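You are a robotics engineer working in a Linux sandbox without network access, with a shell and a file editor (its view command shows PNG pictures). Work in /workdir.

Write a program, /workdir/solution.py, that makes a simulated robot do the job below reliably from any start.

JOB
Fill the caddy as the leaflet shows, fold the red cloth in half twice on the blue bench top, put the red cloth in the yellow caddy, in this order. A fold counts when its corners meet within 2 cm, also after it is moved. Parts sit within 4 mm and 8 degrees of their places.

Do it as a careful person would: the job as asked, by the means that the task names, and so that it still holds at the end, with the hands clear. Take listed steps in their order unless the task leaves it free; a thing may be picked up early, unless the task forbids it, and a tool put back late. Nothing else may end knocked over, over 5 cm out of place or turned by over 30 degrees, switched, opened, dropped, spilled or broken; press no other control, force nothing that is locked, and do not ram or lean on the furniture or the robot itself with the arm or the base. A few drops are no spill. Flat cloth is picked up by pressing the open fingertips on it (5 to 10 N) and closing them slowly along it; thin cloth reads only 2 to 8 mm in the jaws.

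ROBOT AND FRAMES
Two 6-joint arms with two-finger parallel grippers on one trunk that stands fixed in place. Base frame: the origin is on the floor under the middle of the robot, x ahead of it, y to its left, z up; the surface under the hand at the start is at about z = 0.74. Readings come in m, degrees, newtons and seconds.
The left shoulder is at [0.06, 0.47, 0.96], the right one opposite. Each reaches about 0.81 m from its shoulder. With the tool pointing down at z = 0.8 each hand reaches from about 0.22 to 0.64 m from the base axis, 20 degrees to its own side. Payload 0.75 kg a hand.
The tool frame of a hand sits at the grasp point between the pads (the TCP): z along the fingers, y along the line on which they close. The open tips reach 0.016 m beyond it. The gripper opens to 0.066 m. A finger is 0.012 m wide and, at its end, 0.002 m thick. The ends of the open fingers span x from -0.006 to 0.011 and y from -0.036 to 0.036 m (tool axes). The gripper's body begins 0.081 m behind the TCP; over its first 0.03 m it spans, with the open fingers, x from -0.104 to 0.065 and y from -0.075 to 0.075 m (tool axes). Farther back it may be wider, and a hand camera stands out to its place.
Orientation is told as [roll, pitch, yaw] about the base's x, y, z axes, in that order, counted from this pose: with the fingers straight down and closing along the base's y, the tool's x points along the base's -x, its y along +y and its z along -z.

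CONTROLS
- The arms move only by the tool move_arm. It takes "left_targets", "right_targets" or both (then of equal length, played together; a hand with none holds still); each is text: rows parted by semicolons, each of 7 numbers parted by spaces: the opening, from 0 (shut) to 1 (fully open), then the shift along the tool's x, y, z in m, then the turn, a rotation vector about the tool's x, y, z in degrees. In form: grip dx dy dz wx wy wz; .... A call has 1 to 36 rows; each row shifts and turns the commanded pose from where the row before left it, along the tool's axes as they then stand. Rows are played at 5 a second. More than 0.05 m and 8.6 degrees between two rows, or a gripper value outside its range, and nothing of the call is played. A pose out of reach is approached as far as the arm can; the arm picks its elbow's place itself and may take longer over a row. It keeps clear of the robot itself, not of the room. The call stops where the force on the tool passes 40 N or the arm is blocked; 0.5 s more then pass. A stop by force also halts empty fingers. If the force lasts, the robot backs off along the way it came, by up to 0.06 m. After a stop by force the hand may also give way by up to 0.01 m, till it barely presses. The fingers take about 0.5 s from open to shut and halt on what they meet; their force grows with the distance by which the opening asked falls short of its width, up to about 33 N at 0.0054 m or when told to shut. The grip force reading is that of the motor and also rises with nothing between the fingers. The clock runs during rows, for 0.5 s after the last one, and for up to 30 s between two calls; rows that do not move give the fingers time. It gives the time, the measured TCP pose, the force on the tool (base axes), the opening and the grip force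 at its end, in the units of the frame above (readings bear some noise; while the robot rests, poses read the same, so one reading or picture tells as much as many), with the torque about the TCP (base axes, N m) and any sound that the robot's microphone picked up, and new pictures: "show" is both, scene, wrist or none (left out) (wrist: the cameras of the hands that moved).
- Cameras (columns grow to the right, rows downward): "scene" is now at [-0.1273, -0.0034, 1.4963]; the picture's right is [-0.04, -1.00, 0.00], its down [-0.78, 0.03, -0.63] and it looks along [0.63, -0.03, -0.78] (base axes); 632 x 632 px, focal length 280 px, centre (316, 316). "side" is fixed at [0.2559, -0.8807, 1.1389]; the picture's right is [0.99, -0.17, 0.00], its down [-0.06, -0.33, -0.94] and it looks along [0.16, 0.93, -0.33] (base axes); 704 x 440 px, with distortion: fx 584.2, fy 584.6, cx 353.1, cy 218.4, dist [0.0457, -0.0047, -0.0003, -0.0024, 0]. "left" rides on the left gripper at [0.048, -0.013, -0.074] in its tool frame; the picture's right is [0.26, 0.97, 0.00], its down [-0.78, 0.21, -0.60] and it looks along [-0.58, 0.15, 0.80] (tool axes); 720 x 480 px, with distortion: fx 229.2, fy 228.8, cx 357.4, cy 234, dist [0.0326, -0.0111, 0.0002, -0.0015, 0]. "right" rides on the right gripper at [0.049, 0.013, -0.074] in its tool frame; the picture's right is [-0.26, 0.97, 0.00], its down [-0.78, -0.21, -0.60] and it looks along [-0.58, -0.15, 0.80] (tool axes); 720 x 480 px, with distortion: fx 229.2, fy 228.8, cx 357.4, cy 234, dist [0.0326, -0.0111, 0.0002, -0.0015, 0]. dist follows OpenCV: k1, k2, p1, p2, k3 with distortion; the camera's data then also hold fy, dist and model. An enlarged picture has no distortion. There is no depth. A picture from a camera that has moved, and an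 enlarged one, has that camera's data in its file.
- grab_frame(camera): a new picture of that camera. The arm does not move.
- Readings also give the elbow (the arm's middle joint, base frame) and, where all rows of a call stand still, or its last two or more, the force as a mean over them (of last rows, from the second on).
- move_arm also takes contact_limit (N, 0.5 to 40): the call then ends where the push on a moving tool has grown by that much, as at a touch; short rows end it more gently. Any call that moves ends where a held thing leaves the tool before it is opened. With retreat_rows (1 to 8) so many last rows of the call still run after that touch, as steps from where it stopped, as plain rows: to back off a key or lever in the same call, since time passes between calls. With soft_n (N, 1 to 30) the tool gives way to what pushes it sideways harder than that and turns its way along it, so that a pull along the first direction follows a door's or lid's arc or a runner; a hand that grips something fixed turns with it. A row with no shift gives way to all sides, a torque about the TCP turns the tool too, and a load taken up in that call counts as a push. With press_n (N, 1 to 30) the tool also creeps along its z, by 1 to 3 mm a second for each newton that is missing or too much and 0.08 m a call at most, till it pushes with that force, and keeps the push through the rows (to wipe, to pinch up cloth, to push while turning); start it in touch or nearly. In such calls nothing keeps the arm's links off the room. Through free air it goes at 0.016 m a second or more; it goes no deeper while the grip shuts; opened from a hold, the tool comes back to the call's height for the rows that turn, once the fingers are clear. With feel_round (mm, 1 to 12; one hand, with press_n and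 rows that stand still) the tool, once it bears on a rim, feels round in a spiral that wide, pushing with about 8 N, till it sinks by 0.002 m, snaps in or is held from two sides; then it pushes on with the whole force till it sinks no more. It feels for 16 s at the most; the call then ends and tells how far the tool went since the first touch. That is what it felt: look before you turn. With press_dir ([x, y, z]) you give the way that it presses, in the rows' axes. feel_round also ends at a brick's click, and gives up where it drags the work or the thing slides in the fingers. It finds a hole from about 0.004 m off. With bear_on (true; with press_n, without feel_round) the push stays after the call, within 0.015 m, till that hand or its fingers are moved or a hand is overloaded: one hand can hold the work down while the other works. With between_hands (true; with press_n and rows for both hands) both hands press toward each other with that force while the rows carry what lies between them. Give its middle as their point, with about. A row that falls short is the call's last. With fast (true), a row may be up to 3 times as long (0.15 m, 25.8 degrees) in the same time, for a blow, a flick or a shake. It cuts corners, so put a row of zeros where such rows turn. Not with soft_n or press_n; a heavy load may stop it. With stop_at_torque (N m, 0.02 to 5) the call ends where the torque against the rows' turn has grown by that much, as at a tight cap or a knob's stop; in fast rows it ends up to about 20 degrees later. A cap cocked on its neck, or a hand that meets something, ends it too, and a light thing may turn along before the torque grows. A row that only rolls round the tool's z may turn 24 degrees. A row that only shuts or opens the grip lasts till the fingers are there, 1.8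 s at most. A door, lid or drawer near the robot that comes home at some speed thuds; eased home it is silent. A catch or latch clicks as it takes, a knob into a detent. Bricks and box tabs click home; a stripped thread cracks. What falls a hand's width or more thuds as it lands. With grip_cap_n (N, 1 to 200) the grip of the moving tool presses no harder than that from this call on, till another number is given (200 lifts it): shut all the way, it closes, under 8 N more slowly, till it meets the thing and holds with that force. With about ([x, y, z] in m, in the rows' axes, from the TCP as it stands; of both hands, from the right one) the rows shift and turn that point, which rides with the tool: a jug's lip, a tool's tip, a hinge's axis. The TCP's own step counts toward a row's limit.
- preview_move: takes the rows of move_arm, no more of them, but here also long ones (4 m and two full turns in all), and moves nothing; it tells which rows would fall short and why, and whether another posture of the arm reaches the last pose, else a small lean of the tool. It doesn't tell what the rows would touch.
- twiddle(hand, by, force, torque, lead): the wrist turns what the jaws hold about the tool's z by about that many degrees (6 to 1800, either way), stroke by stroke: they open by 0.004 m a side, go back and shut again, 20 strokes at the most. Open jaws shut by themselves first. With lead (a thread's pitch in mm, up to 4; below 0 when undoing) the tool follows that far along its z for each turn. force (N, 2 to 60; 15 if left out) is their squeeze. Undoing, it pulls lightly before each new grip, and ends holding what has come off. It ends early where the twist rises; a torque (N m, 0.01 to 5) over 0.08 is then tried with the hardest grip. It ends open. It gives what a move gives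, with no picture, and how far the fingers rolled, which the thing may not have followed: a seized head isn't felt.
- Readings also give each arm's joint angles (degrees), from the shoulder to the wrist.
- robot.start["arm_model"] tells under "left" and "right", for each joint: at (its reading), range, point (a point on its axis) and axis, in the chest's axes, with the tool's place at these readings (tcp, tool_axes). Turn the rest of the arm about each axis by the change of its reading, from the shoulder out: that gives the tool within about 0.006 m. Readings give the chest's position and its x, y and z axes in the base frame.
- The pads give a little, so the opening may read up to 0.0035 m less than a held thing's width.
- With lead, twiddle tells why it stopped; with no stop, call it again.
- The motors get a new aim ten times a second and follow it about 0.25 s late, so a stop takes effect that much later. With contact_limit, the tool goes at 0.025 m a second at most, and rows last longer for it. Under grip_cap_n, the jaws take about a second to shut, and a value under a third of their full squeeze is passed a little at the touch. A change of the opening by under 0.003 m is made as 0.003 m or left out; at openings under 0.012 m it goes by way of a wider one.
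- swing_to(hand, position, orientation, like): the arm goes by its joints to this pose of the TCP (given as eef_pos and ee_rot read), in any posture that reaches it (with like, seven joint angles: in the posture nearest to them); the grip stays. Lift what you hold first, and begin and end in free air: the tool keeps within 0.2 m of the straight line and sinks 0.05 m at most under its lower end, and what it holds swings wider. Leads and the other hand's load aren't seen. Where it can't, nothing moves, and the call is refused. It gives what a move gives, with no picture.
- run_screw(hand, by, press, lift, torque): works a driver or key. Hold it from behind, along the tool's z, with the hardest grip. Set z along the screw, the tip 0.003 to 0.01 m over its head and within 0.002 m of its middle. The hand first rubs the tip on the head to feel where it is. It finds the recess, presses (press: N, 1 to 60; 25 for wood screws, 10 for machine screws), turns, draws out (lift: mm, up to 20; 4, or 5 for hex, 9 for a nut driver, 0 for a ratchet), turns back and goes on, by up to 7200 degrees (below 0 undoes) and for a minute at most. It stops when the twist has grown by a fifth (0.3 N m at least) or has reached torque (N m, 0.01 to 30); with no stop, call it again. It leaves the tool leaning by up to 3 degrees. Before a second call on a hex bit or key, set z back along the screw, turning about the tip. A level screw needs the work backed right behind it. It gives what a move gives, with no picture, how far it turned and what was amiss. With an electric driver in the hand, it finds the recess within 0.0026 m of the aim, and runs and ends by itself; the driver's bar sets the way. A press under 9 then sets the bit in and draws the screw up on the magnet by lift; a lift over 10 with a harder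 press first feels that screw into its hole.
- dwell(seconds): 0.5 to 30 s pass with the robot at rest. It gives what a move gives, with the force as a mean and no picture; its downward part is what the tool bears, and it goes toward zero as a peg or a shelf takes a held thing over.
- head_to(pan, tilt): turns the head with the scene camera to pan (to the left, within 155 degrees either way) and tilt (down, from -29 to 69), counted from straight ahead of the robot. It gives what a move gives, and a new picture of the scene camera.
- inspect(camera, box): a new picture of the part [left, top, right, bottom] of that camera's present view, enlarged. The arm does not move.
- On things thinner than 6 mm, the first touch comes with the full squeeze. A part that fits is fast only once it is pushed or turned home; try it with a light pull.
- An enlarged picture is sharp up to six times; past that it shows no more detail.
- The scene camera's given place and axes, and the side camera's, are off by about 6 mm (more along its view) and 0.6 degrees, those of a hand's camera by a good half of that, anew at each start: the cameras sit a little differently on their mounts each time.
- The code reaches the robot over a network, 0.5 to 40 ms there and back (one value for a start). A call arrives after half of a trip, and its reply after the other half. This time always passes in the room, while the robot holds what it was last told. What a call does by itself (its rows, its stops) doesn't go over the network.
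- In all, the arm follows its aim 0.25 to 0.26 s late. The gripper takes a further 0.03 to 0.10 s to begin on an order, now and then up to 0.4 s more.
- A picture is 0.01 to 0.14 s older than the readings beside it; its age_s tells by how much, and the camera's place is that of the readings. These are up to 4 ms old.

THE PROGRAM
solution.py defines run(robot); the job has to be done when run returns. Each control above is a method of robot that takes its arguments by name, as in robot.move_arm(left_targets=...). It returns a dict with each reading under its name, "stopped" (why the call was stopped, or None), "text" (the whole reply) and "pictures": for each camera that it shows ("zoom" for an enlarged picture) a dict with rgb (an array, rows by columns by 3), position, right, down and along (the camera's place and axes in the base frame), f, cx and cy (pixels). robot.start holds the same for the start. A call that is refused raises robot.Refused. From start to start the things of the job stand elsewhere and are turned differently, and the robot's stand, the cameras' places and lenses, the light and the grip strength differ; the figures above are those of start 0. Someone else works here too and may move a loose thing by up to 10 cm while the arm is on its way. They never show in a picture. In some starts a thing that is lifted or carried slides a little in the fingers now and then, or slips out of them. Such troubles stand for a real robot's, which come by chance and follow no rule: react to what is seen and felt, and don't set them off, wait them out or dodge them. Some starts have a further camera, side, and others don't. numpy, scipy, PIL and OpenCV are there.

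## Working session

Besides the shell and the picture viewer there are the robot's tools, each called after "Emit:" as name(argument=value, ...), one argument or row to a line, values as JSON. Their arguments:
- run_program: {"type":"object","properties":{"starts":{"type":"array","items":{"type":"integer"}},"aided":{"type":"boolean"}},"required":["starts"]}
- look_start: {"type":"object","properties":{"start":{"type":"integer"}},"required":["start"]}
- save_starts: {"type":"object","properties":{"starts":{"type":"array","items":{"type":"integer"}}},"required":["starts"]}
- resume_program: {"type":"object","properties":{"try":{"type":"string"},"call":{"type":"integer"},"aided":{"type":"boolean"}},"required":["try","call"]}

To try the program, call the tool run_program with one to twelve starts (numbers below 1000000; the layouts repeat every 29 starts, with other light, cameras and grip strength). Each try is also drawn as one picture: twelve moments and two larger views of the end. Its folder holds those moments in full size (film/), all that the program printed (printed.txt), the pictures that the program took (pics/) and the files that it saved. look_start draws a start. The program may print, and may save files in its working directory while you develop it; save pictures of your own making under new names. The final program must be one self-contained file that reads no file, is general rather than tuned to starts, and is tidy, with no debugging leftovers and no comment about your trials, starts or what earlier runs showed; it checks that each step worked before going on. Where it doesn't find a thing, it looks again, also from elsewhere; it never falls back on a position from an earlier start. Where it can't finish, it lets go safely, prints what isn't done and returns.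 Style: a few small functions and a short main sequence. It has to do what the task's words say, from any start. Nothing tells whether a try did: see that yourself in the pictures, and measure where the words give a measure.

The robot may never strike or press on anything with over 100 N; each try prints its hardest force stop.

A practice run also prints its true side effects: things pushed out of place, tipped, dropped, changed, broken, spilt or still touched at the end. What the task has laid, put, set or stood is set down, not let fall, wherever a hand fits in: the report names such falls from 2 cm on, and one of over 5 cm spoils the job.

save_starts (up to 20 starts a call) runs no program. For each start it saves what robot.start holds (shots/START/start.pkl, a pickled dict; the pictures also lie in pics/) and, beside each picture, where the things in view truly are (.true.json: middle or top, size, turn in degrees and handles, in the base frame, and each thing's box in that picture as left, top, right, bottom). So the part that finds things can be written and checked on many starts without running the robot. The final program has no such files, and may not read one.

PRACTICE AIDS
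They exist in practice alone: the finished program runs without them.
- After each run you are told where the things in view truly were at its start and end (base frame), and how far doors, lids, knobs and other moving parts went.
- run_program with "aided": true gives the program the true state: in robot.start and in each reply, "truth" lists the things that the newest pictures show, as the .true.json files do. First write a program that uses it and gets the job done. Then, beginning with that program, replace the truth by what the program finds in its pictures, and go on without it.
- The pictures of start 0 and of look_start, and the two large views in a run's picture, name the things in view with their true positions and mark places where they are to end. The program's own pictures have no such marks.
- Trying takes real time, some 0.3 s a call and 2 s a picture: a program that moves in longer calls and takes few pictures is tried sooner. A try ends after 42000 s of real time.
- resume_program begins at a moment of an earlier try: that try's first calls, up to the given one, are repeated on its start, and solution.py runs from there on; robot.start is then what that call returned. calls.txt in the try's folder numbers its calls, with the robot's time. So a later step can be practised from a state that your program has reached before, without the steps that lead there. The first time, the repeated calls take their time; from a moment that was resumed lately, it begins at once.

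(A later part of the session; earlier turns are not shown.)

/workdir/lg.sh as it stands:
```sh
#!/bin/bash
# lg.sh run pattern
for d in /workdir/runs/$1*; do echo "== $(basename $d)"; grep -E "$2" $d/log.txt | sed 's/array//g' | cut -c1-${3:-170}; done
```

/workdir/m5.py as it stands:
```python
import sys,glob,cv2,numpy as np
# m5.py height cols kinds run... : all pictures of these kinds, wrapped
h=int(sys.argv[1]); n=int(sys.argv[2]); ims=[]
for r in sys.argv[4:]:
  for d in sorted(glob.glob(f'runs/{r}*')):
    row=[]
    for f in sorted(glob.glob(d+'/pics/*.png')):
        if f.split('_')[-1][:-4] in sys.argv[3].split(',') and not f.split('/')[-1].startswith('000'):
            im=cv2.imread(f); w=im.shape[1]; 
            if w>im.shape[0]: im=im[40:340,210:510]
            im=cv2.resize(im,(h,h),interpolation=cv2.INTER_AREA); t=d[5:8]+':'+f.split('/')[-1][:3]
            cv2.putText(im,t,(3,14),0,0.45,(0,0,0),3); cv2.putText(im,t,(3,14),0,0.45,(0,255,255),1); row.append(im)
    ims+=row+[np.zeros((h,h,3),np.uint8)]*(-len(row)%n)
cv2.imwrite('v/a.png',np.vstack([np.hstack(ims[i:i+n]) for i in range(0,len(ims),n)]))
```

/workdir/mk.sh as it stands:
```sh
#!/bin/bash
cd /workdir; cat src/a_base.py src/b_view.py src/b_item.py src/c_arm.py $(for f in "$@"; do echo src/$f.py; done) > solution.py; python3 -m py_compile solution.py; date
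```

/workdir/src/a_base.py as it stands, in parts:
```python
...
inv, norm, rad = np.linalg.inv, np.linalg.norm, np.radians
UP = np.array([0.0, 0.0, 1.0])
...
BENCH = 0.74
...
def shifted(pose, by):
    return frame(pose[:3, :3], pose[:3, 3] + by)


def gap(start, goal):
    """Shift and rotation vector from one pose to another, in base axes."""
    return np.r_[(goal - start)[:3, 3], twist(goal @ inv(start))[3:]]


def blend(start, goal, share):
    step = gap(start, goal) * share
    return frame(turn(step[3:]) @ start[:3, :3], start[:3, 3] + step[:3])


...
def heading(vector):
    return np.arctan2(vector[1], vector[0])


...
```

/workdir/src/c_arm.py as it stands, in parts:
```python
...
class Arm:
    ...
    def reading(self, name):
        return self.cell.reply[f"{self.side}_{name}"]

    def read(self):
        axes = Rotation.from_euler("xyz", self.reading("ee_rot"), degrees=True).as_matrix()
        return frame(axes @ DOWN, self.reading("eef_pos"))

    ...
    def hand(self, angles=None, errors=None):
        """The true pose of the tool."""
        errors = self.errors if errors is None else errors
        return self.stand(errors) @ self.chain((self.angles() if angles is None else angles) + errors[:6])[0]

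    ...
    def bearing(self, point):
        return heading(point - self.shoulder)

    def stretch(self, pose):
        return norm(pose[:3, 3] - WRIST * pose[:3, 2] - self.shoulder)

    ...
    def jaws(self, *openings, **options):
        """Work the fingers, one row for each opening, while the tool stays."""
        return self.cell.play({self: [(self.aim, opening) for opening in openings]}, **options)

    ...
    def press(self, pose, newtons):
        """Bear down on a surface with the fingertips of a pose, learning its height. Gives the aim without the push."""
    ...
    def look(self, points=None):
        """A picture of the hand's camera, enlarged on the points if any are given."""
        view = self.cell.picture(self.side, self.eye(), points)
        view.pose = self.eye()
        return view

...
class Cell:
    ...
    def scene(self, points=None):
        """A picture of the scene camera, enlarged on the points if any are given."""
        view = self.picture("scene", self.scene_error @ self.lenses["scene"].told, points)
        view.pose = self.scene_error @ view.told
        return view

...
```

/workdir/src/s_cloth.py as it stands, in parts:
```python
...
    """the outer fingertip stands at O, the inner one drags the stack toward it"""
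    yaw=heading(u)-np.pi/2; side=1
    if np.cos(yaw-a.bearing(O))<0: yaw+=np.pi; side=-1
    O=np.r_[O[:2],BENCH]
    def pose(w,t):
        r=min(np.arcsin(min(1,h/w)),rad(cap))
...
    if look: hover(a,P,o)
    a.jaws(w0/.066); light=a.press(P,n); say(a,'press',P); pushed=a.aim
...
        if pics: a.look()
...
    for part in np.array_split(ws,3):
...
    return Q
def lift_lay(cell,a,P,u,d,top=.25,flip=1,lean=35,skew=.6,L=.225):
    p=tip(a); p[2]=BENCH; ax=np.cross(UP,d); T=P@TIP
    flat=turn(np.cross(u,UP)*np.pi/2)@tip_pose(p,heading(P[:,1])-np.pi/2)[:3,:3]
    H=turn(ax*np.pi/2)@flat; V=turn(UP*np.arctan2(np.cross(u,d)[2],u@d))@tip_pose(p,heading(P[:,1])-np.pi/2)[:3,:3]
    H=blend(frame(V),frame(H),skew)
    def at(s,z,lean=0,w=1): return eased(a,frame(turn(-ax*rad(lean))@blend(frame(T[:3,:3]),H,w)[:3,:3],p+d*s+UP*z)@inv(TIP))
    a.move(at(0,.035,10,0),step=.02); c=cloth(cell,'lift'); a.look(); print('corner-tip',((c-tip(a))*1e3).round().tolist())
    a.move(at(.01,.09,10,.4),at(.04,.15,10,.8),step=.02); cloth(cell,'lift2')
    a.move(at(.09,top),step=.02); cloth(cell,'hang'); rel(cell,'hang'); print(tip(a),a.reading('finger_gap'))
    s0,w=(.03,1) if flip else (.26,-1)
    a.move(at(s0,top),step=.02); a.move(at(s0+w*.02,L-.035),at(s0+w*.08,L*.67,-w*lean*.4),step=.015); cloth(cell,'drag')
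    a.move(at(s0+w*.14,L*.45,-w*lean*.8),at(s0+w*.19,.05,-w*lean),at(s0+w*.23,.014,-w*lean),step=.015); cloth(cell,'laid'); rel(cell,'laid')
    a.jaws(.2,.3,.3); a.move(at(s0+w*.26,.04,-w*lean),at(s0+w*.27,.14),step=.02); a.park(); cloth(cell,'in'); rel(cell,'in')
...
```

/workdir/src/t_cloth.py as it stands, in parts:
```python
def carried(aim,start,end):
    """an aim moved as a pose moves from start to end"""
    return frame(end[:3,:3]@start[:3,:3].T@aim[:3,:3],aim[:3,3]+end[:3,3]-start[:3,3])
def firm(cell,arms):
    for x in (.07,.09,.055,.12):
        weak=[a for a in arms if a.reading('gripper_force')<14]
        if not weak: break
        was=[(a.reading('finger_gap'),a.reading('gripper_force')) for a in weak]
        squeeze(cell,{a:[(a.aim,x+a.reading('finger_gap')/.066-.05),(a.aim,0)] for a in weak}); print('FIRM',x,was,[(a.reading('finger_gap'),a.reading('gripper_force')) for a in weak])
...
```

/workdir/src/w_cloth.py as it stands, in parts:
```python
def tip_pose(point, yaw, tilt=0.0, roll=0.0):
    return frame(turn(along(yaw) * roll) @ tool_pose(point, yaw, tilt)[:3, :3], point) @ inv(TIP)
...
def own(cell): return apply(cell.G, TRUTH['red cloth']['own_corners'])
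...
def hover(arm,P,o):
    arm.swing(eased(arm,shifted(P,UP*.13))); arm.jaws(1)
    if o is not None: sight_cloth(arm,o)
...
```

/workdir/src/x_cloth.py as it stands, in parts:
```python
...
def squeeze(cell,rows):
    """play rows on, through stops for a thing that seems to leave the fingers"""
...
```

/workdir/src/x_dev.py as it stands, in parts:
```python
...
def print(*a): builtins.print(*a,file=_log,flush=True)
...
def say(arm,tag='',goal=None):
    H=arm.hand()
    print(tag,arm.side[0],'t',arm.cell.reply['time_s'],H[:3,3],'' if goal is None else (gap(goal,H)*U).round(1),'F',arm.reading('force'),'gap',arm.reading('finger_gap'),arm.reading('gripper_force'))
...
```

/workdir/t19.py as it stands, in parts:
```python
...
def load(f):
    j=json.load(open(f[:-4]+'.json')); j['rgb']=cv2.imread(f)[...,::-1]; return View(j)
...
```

```bash
cd /workdir; for r in 055 056 057; do ./lg.sh $r 'JOB|shut|rel|corner-tip|STOP|Error|Trouble' 200; done; python3 m5.py 250 7 zoom,right,left 055 056 057
```

```text
== 055_start23
JOB 0 042_start23 {'state': '040_start23', 'f': 'pick', 'corner': 3, 'toward': 0, 'inset': 0.025, 'w0': 0.066}
shut l t 130.5 [0.435 0.424 0.759] [ 4.4 20.6  0.3 -0.6 -0.2 -0.5] F [-2.4, -2.7, 8.2] gap 0.0122 23.1
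corner-tip [[-92.0, 53.0, -30.0], [-85.0, 44.0, -24.0], [-91.0, 38.0, -25.0], [-106.0, 42.0, -30.0]]
hang rel [[0, 0, 0], [-9, -5, 12], [-28, 14, 14], [55, -28, -68]] SPREAD 124 open 0.12
laid rel [[0, 0, 0], [-58, -41, 8], [-67, -58, -31], [158, -20, -3]] SPREAD 230 open 0.26
in rel [[0, 0, 0], [-29, 141, -2], [-33, 144, -1], [148, -50, 35]] SPREAD 268 open 0.38
== 056_start23
JOB 1 042_start23 {'state': '040_start23', 'f': 'pick', 'corner': 3, 'toward': 2, 'inset': 0.025, 'w0': 0.066, 'h': 0.007}
STOP 127.0 stopped in row 4 (left hand): the held thing left the tool; the commanded pose is now the measured one
shut l t 131.9 [0.454 0.405 0.761] [24.7 -1.3  1.5 -0.3 -0.4  0.4] F [-9.5, 1.2, 6.3] gap 0.0116 17.2
corner-tip [[-95.0, 49.0, -35.0], [-91.0, 42.0, -33.0], [-78.0, 41.0, -31.0], [-90.0, 36.0, -36.0]]
hang rel [[0, 0, 0], [4, -20, -2], [-4, -23, 21], [5, -5, -8]] SPREAD 35 open 0.1
laid rel [[0, 0, 0], [9, -12, 0], [-8, -30, 0], [31, 1, 1]] SPREAD 50 open 0.28
in rel [[0, 0, 0], [8, -12, 0], [-9, -29, 0], [31, 1, 1]] SPREAD 50 open 0.29
== 057_start23
JOB 2 042_start23 {'state': '040_start23', 'f': 'pick', 'corner': 0, 'toward': 3, 'inset': 0.022, 'w0': 0.066}
STOP 125.1 stopped in row 4 (left hand): the held thing left the tool; the commanded pose is now the measured one
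STOP 128.4 stopped in row 4 (left hand): the held thing left the tool; the commanded pose is now the measured one
shut l t 133.4 [0.332 0.425 0.759] [ 3.3 23.3  0.6 -0.  -1.  -0.1] F [4.9, 1.6, 12.4] gap 0.0075 20.2
corner-tip [[-28.0, 12.0, 30.0], [-29.0, 10.0, 31.0], [-25.0, 3.0, 33.0], [-3.0, 5.0, 15.0]]
hang rel [[0, 0, 0], [1, -3, 1], [9, -5, -1], [14, 6, -25]] SPREAD 30 open 0.11
laid rel [[0, 0, 0], [1, -3, -1], [8, -3, -6], [9, 16, -24]] SPREAD 31 open 0.25
in rel [[0, 0, 0], [-4, -3, -1], [1, -1, -4], [-11, 32, 1]] SPREAD 36 open 0.27
```

View /workdir/v/a.png

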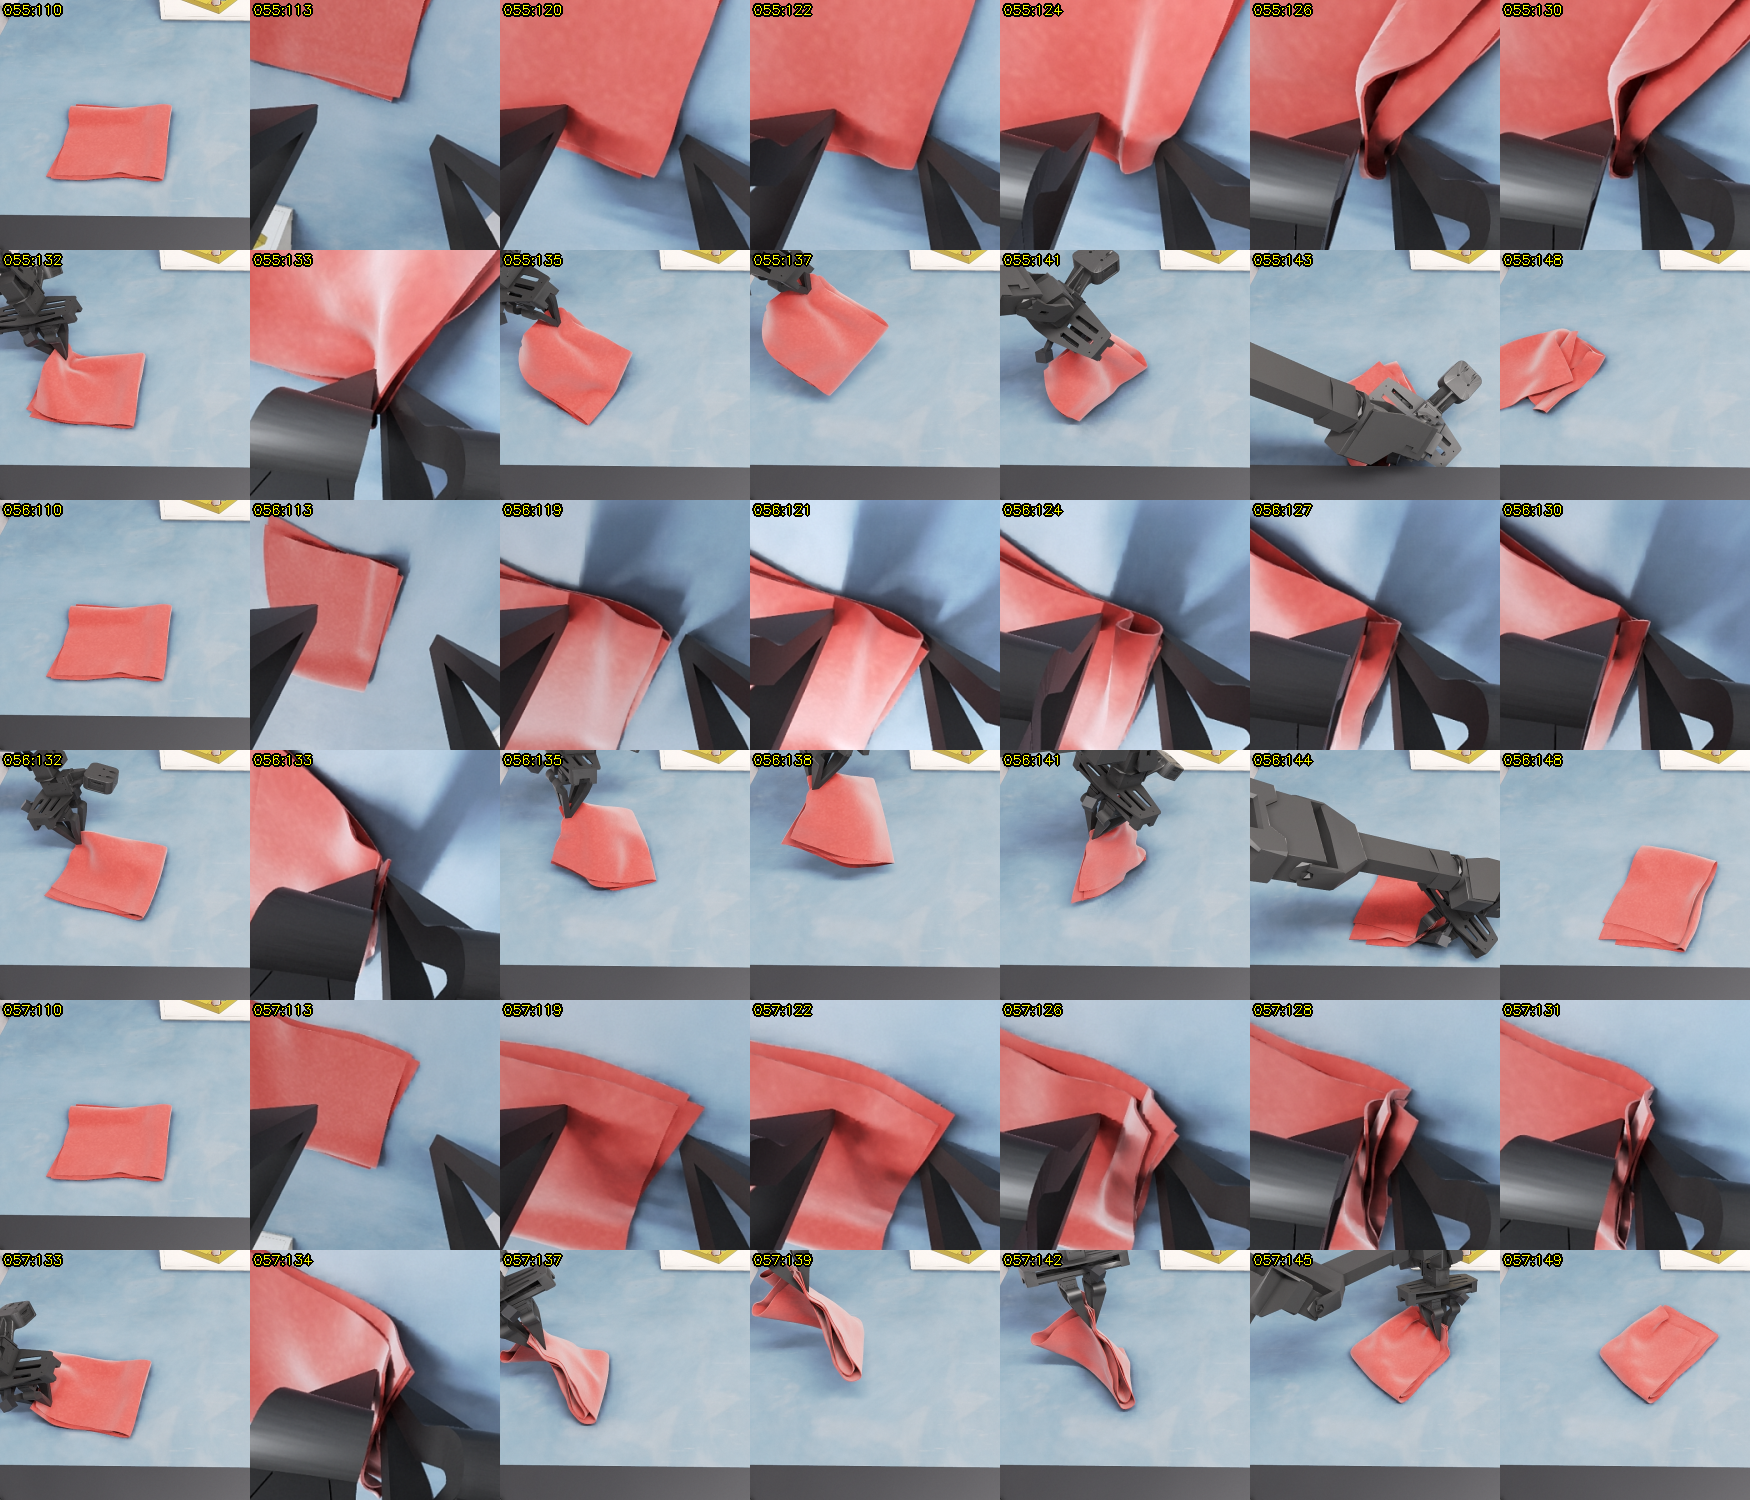

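```bash
cd /workdir; python3 - <<'E'
s=open('src/s_cloth.py').read()
i=s.index('def bite'); j=s.index('def lift_lay')
s=s[:i]+'''def bite(cell,a,o,O,u,w0=.06,h=.0055,n=14,cap=28,end=.012,pics=1,look=True,count=13):
    """the outer fingertip stands at O, the inner one drags the stack toward it"""
    yaw=heading(u)-np.pi/2; side=1
    if np.cos(yaw-a.bearing(O))<0: yaw+=np.pi; side=-1
    O=np.r_[O[:2],BENCH]
    def pose(w,t):
        r=min(np.arcsin(min(1,h/w)),rad(cap))
        return tip_pose(O+(u*np.cos(r)+UP*np.sin(r))*w/2+UP*.008*np.sin(t),yaw,t,r*side)
    t=next(t for t in rad(np.arange(0,45,1)) if max(a.stretch(pose(w,t)) for w in (w0,end))<.575); P=pose(w0,t)
    if look: hover(a,P,o)
    a.jaws(w0/.066); light=a.press(P,n); say(a,'press',P); pushed=a.aim
    def show(tag,w):
        if pics: a.look()
        else: cell.scene(cell.cbox)
        c=own(cell)-O; print('B',tag,'gap',a.reading('finger_gap'),a.reading('gripper_force'),(gap(pose(w,t),a.hand())*U).round(1)[:3],a.reading('force'),(c@np.c_[np.cross(u,UP),u,UP]*1e3).round().astype(int).tolist())
    show('press',w0)
    ws=np.r_[np.linspace(w0,.026,count-4)[1:],np.geomspace(.026,end,5)[1:]]
    for part in np.array_split(ws,3):
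        squeeze(cell,{a:[(shifted(carried(pushed,P,pose(w,t)),-UP*.0002*(i%2)),w/.066) for i,w in enumerate(part)]}); show('closing',part[-1])
    Q=pose(.008,t); light=carried(light,P,Q); half=blend(carried(pushed,P,Q),light,.4)
    squeeze(cell,{a:[(half,0),(half,0)]}); firm(cell,[a]); squeeze(cell,{a:[(light,0)]}); show('shut',.008)
    return Q
'''+s[j:]
open('src/s_cloth.py','w').write(s)
E
./mk.sh x_dev x_cloth w_cloth v_cloth u_cloth t_cloth s_cloth r2
rm -f q/*; cat > queue.txt <<'E'
[('042_start23',dict(state='040_start23',f='pick',corner=0,toward=3,inset=.027,w0=.066)),
 ('042_start23',dict(state='040_start23',f='pick',corner=0,toward=3,inset=.027,w0=.054)),
 ('042_start23',dict(state='040_start23',f='pick',corner=0,toward=1,inset=.03,w0=.06)),
]
E
```

```text
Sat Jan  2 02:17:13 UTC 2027
```

Emit:
resume_program(
  try="042_start23",
  call=88,
  aided=true,
)

```text
start 23: the program ran to its end; ended at 124 s after 11 calls; force stops 1, the hardest at 48 N; side effects: tap cloth is still touched; picture: runs/058_start23/film.png
truly, at the start (base frame, m): red capped bottle middle [0.268, -0.536, 0.782], turned 158.0 degrees; green capped bottle middle [0.476, -0.12, 0.782], turned 154.0 degrees; blue capped bottle middle [0.276, -0.342, 0.782], turned -62.0 degrees; purple capped bottle middle [0.237, -0.421, 0.782], turned -87.0 degrees; small spirit bottle middle [0.385, -0.136, 0.785], turned 146.0 degrees; thermometer case middle [0.615, -0.082, 0.807], turned -71.0 degrees; black labelling marker middle [0.599, -0.037, 0.807], turned -71.0 degrees; red cloth middle [0.385, 0.134, 0.741], its own corners [[0.227, 0.329, 0.741], [0.236, -0.053, 0.742], [0.534, -0.055, 0.741], [0.526, 0.327, 0.741]], 100% lying open; blue bench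 top top [0.56, 0.005, 0.74], turned -90.0 degrees; yellow caddy top [0.453, -0.36, 0.745], turned 12.0 degrees; pen stand middle [0.607, -0.06, 0.755], turned -71.0 degrees; yellow caddy middle [0.48, -0.354, 0.757], turned 12.0 degrees; leaflet middle [0.773, 0.085, 0.873], turned -90.0 degrees
truly, at the end (base frame, m): red capped bottle middle [0.268, -0.536, 0.782], turned 158.0 degrees; green capped bottle middle [0.476, -0.12, 0.782], turned 154.0 degrees; blue capped bottle middle [0.276, -0.342, 0.782], turned -62.0 degrees; purple capped bottle middle [0.237, -0.421, 0.782], turned -87.0 degrees; small spirit bottle middle [0.385, -0.136, 0.785], turned 146.0 degrees; thermometer case middle [0.615, -0.082, 0.807], turned -71.0 degrees; black labelling marker middle [0.599, -0.037, 0.807], turned -71.0 degrees; red cloth middle [0.354, 0.332, 0.745], its own corners [[0.294, 0.428, 0.745], [0.29, 0.424, 0.759], [0.294, 0.417, 0.766], [0.299, 0.419, 0.741]], 27% lying open; blue bench top top [0.56, 0.005, 0.74], turned -90.0 degrees; yellow caddy top [0.453, -0.36, 0.745], turned 12.0 degrees
```

Emit:
resume_program(
  try="042_start23",
  call=88,
  aided=true,
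)

```text
start 23: the program ran to its end; ended at 156 s after 38 calls; force stops 0; side effects: none; picture: runs/059_start23/film.png
truly, at the start (base frame, m): red capped bottle middle [0.268, -0.536, 0.782], turned 158.0 degrees; green capped bottle middle [0.476, -0.12, 0.782], turned 154.0 degrees; blue capped bottle middle [0.276, -0.342, 0.782], turned -62.0 degrees; purple capped bottle middle [0.237, -0.421, 0.782], turned -87.0 degrees; small spirit bottle middle [0.385, -0.136, 0.785], turned 146.0 degrees; thermometer case middle [0.615, -0.082, 0.807], turned -71.0 degrees; black labelling marker middle [0.599, -0.037, 0.807], turned -71.0 degrees; red cloth middle [0.385, 0.134, 0.741], its own corners [[0.227, 0.329, 0.741], [0.236, -0.053, 0.742], [0.534, -0.055, 0.741], [0.526, 0.327, 0.741]], 100% lying open; blue bench top top [0.56, 0.005, 0.74], turned -90.0 degrees; yellow caddy top [0.453, -0.36, 0.745], turned 12.0 degrees; pen stand middle [0.607, -0.06, 0.755], turned -71.0 degrees; yellow caddy middle [0.48, -0.354, 0.757], turned 12.0 degrees; leaflet middle [0.773, 0.085, 0.873], turned -90.0 degrees
truly, at the end (base frame, m): red capped bottle middle [0.268, -0.536, 0.782], turned 158.0 degrees; green capped bottle middle [0.476, -0.12, 0.782], turned 154.0 degrees; blue capped bottle middle [0.276, -0.342, 0.782], turned -62.0 degrees; purple capped bottle middle [0.237, -0.421, 0.782], turned -87.0 degrees; small spirit bottle middle [0.385, -0.136, 0.785], turned 146.0 degrees; thermometer case middle [0.615, -0.082, 0.807], turned -71.0 degrees; black labelling marker middle [0.599, -0.037, 0.807], turned -71.0 degrees; red cloth middle [0.434, 0.265, 0.752], its own corners [[0.454, 0.164, 0.765], [0.482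, 0.15, 0.753], [0.494, 0.146, 0.741], [0.388, 0.419, 0.747]], 32% lying open; blue bench top top [0.56, 0.005, 0.74], turned -90.0 degrees; yellow caddy top [0.453, -0.36, 0.745], turned 12.0 degrees
```

Emit:
resume_program(
  try="042_start23",
  call=88,
  aided=true,
)

```text
start 23: the program ran to its end; ended at 159 s after 39 calls; force stops 0; side effects: none; picture: runs/060_start23/film.png
truly, at the start (base frame, m): red capped bottle middle [0.268, -0.536, 0.782], turned 158.0 degrees; green capped bottle middle [0.476, -0.12, 0.782], turned 154.0 degrees; blue capped bottle middle [0.276, -0.342, 0.782], turned -62.0 degrees; purple capped bottle middle [0.237, -0.421, 0.782], turned -87.0 degrees; small spirit bottle middle [0.385, -0.136, 0.785], turned 146.0 degrees; thermometer case middle [0.615, -0.082, 0.807], turned -71.0 degrees; black labelling marker middle [0.599, -0.037, 0.807], turned -71.0 degrees; red cloth middle [0.385, 0.134, 0.741], its own corners [[0.227, 0.329, 0.741], [0.236, -0.053, 0.742], [0.534, -0.055, 0.741], [0.526, 0.327, 0.741]], 100% lying open; blue bench top top [0.56, 0.005, 0.74], turned -90.0 degrees; yellow caddy top [0.453, -0.36, 0.745], turned 12.0 degrees; pen stand middle [0.607, -0.06, 0.755], turned -71.0 degrees; yellow caddy middle [0.48, -0.354, 0.757], turned 12.0 degrees; leaflet middle [0.773, 0.085, 0.873], turned -90.0 degrees
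truly, at the end (base frame, m): red capped bottle middle [0.268, -0.536, 0.782], turned 158.0 degrees; green capped bottle middle [0.476, -0.12, 0.782], turned 154.0 degrees; blue capped bottle middle [0.276, -0.342, 0.782], turned -62.0 degrees; purple capped bottle middle [0.237, -0.421, 0.782], turned -87.0 degrees; small spirit bottle middle [0.385, -0.136, 0.785], turned 146.0 degrees; thermometer case middle [0.615, -0.082, 0.807], turned -71.0 degrees; black labelling marker middle [0.599, -0.037, 0.807], turned -71.0 degrees; red cloth middle [0.453, 0.239, 0.754], its own corners [[0.569, 0.203, 0.751], [0.57, 0.228, 0.756], [0.576, 0.213, 0.762], [0.367, 0.401, 0.745]], 30% lying open; blue bench top top [0.56, 0.005, 0.74], turned -90.0 degrees; yellow caddy top [0.453, -0.36, 0.745], turned 12.0 degrees
```

```bash
cd /workdir; for r in 058 059 060; do ./lg.sh $r 'JOB|^B |rel|corner-tip|STOP.*force|Error|Trouble' 200; done; python3 m5.py 230 7 zoom,right,left 058 059 060
```

```text
== 058_start23
JOB 0 042_start23 {'state': '040_start23', 'f': 'pick', 'corner': 0, 'toward': 3, 'inset': 0.027, 'w0': 0.066}
B press gap 0.0653 0.0 [ 0.2 -0.2 -0.7] [5.4, 0.0, 36.3] [[30, 1, 2], [34, 11, 3], [29, 15, 6], [22, 12, 1]]
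STOP 124.4 stopped in row 3 (left hand): the force on the tool passed its limit at 48 N (the readings are from after the stop); the commanded pose is now the measured one
    raise Trouble(reply["stopped"])
<run_path>.Trouble: stopped in row 3 (left hand): the force on the tool passed its limit at 48 N (the readings are from after the stop); the commanded pose is now the measured one
== 059_start23
JOB 1 042_start23 {'state': '040_start23', 'f': 'pick', 'corner': 0, 'toward': 3, 'inset': 0.027, 'w0': 0.054}
B press gap 0.053 0.0 [ 1.9 -1.5 -0.5] [1.8, -0.9, 23.4] [[30, 0, 2], [34, 10, 4], [28, 14, 6], [22, 12, 1]]
B closing gap 0.0399 0.0 [ 1.9 -2.2 -0.3] [2.3, -0.2, 20.9] [[26, -7, 8], [31, 0, 14], [26, 3, 19], [21, 2, 1]]
B closing gap 0.0243 0.0 [ 1.7 -4.1 -0.5] [-4.3, -2.2, 19.5] [[27, -4, 3], [29, -4, 20], [27, 1, 31], [19, 4, 1]]
B closing gap 0.0109 0.0 [ 1.9 -5.1  0.6] [-2.1, -4.5, 12.6] [[26, -4, 1], [29, -11, 17], [28, 2, 40], [18, 4, 1]]
B shut gap 0.0036 22.4 [ 5.2 -7.3  2.4] [-6.4, -0.7, 0.3] [[19, -4, 1], [22, -7, 26], [25, -4, 36], [16, 2, 1]]
corner-tip [[-19.0, 17.0, -9.0], [-28.0, 21.0, 17.0], [-33.0, 19.0, 27.0], [-26.0, 22.0, -35.0]]
hang rel [[0, 0, 0], [10, -7, 23], [13, -14, 31], [4, 96, -226]] SPREAD 280 open 0.14
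laid rel [[0, 0, 0], [15, -15, 20], [21, -23, 23], [-58, 222, -14]] SPREAD 260 open 0.29
in rel [[0, 0, 0], [28, -14, -12], [40, -18, -24], [-65, 255, -18]] SPREAD 293 open 0.32
== 060_start23
JOB 2 042_start23 {'state': '040_start23', 'f': 'pick', 'corner': 0, 'toward': 1, 'inset': 0.03, 'w0': 0.06}
B press gap 0.0581 0.1 [-4.   0.9 -0.6] [8.3, -0.5, 12.1] [[-30, 4, 3], [-20, 0, 3], [-16, 5, 6], [-19, 12, 1]]
B closing gap 0.0413 0.0 [-4.   1.3 -0.5] [6.4, -1.8, 20.2] [[-22, 1, 16], [-17, -6, 10], [-15, -4, 26], [-16, -2, 1]]
B closing gap 0.0258 0.0 [-2.6  1.3  0.3] [-1.5, -2.6, 11.9] [[-19, 9, 15], [-11, -8, 21], [-12, -6, 31], [-13, -4, 1]]
B closing gap 0.016 5.3 [5.5 1.6 1. ] [-8.0, -4.1, 18.5] [[-19, 2, 18], [-8, -11, 24], [-13, 3, 38], [-13, -4, 1]]
B shut gap 0.0128 20.5 [12.  -0.5  3.1] [-8.1, 1.6, 4.9] [[-17, -2, 17], [-8, -4, 25], [-11, 7, 38], [-12, 4, 2]]
corner-tip [[-15.0, 18.0, 12.0], [-17.0, 10.0, 20.0], [-6.0, 14.0, 33.0], [-9.0, 12.0, -3.0]]
hang rel [[0, 0, 0], [-8, -30, 19], [1, -25, 31], [-6, 128, -173]] SPREAD 255 open 0.21
laid rel [[0, 0, 0], [-12, -29, 20], [1, -29, 27], [-160, 171, -119]] SPREAD 295 open 0.27
in rel [[0, 0, 0], [1, 25, 5], [7, 10, 11], [-201, 199, -6]] SPREAD 283 open 0.3
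```

View /workdir/v/a.png

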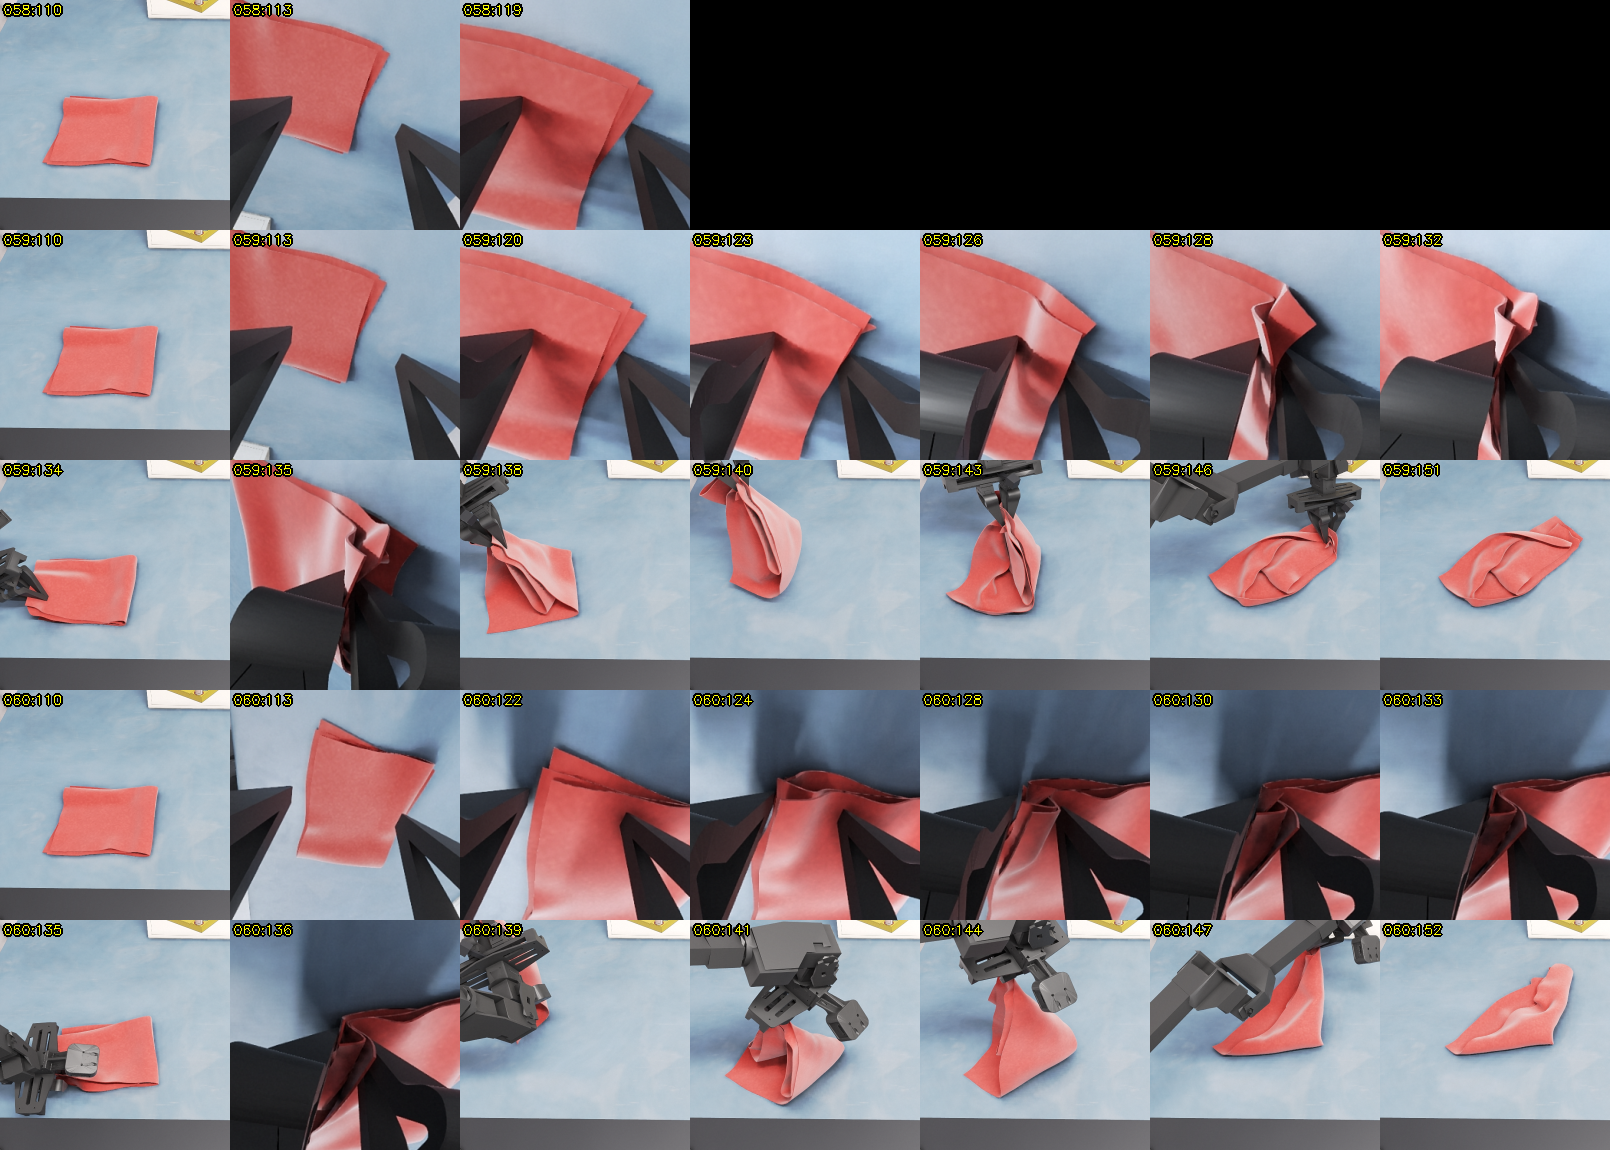

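```bash
cd /workdir; cat > m6.py <<'E'
import cv2,numpy as np,json
ims=[]
for s in range(29):
    im=cv2.imread(f'shots/{s}/pics/000_scene.png'); c=json.load(open(f'shots/{s}/pics/000_scene.json'))
    T=json.load(open(f'shots/{s}/pics/000_scene.true.json')); T=T if isinstance(T,list) else T['things']
    b=[t for t in T if 'bench' in t['name']][0]
    print(s,b['top'],b['size'],b['yaw'],[ (t['name'],t.get('top'),t.get('size')) for t in T if 'top' in t and 'bench top' not in t['name'] and 'caddy' not in t['name']])
    im=cv2.resize(im[200:440,0:300],(300,240)); cv2.putText(im,str(s),(3,16),0,.6,(0,255,255),2); ims.append(im)
ims.append(ims[0]*0)
cv2.imwrite('v/a.png',np.vstack([np.hstack(ims[i:i+6]) for i in range(0,30,6)]))
E
python3 m6.py | cut -c1-200
```

```text
0 [0.56, 0.105, 0.74] [1.23, 0.7] -90.0 []
1 [0.56, 0.105, 0.74] [1.23, 0.7] -90.0 []
2 [0.56, 0.105, 0.74] [1.23, 0.7] -90.0 []
3 [0.56, 0.105, 0.74] [1.23, 0.7] -90.0 []
4 [0.56, 0.305, 0.74] [1.23, 0.7] -90.0 []
5 [0.56, 0.105, 0.74] [1.23, 0.7] -90.0 []
6 [0.61, -0.095, 0.74] [1.23, 0.7] -90.0 []
7 [0.56, -0.045, 0.74] [1.23, 0.7] -90.0 []
8 [0.61, 0.155, 0.74] [1.23, 0.7] -90.0 []
9 [0.56, 0.005, 0.74] [1.23, 0.7] -90.0 []
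10 [0.56, 0.105, 0.74] [1.23, 0.7] -90.0 []
11 [0.56, 0.105, 0.74] [1.23, 0.7] -90.0 []
12 [0.56, -0.095, 0.74] [1.23, 0.7] -90.0 []
13 [0.61, 0.155, 0.74] [1.23, 0.7] -90.0 []
14 [0.56, 0.005, 0.74] [1.23, 0.7] -90.0 []
15 [0.56, 0.005, 0.74] [1.23, 0.7] -90.0 []
16 [0.56, 0.005, 0.74] [1.23, 0.7] -90.0 []
17 [0.56, 0.105, 0.74] [1.23, 0.7] -90.0 []
18 [0.56, 0.105, 0.74] [1.23, 0.7] -90.0 []
19 [0.56, 0.005, 0.74] [1.23, 0.7] -90.0 []
20 [0.56, 0.055, 0.74] [1.23, 0.7] -90.0 []
21 [0.56, -0.045, 0.74] [1.23, 0.7] -90.0 []
22 [0.56, 0.005, 0.74] [1.23, 0.7] -90.0 []
23 [0.56, 0.005, 0.74] [1.23, 0.7] -90.0 []
24 [0.56, 0.105, 0.74] [1.23, 0.7] -90.0 []
25 [0.56, 0.105, 0.74] [1.23, 0.7] -90.0 []
26 [0.56, 0.105, 0.74] [1.23, 0.7] -90.0 []
27 [0.56, 0.105, 0.74] [1.23, 0.7] -90.0 []
28 [0.56, 0.005, 0.74] [1.23, 0.7] -90.0 []
```

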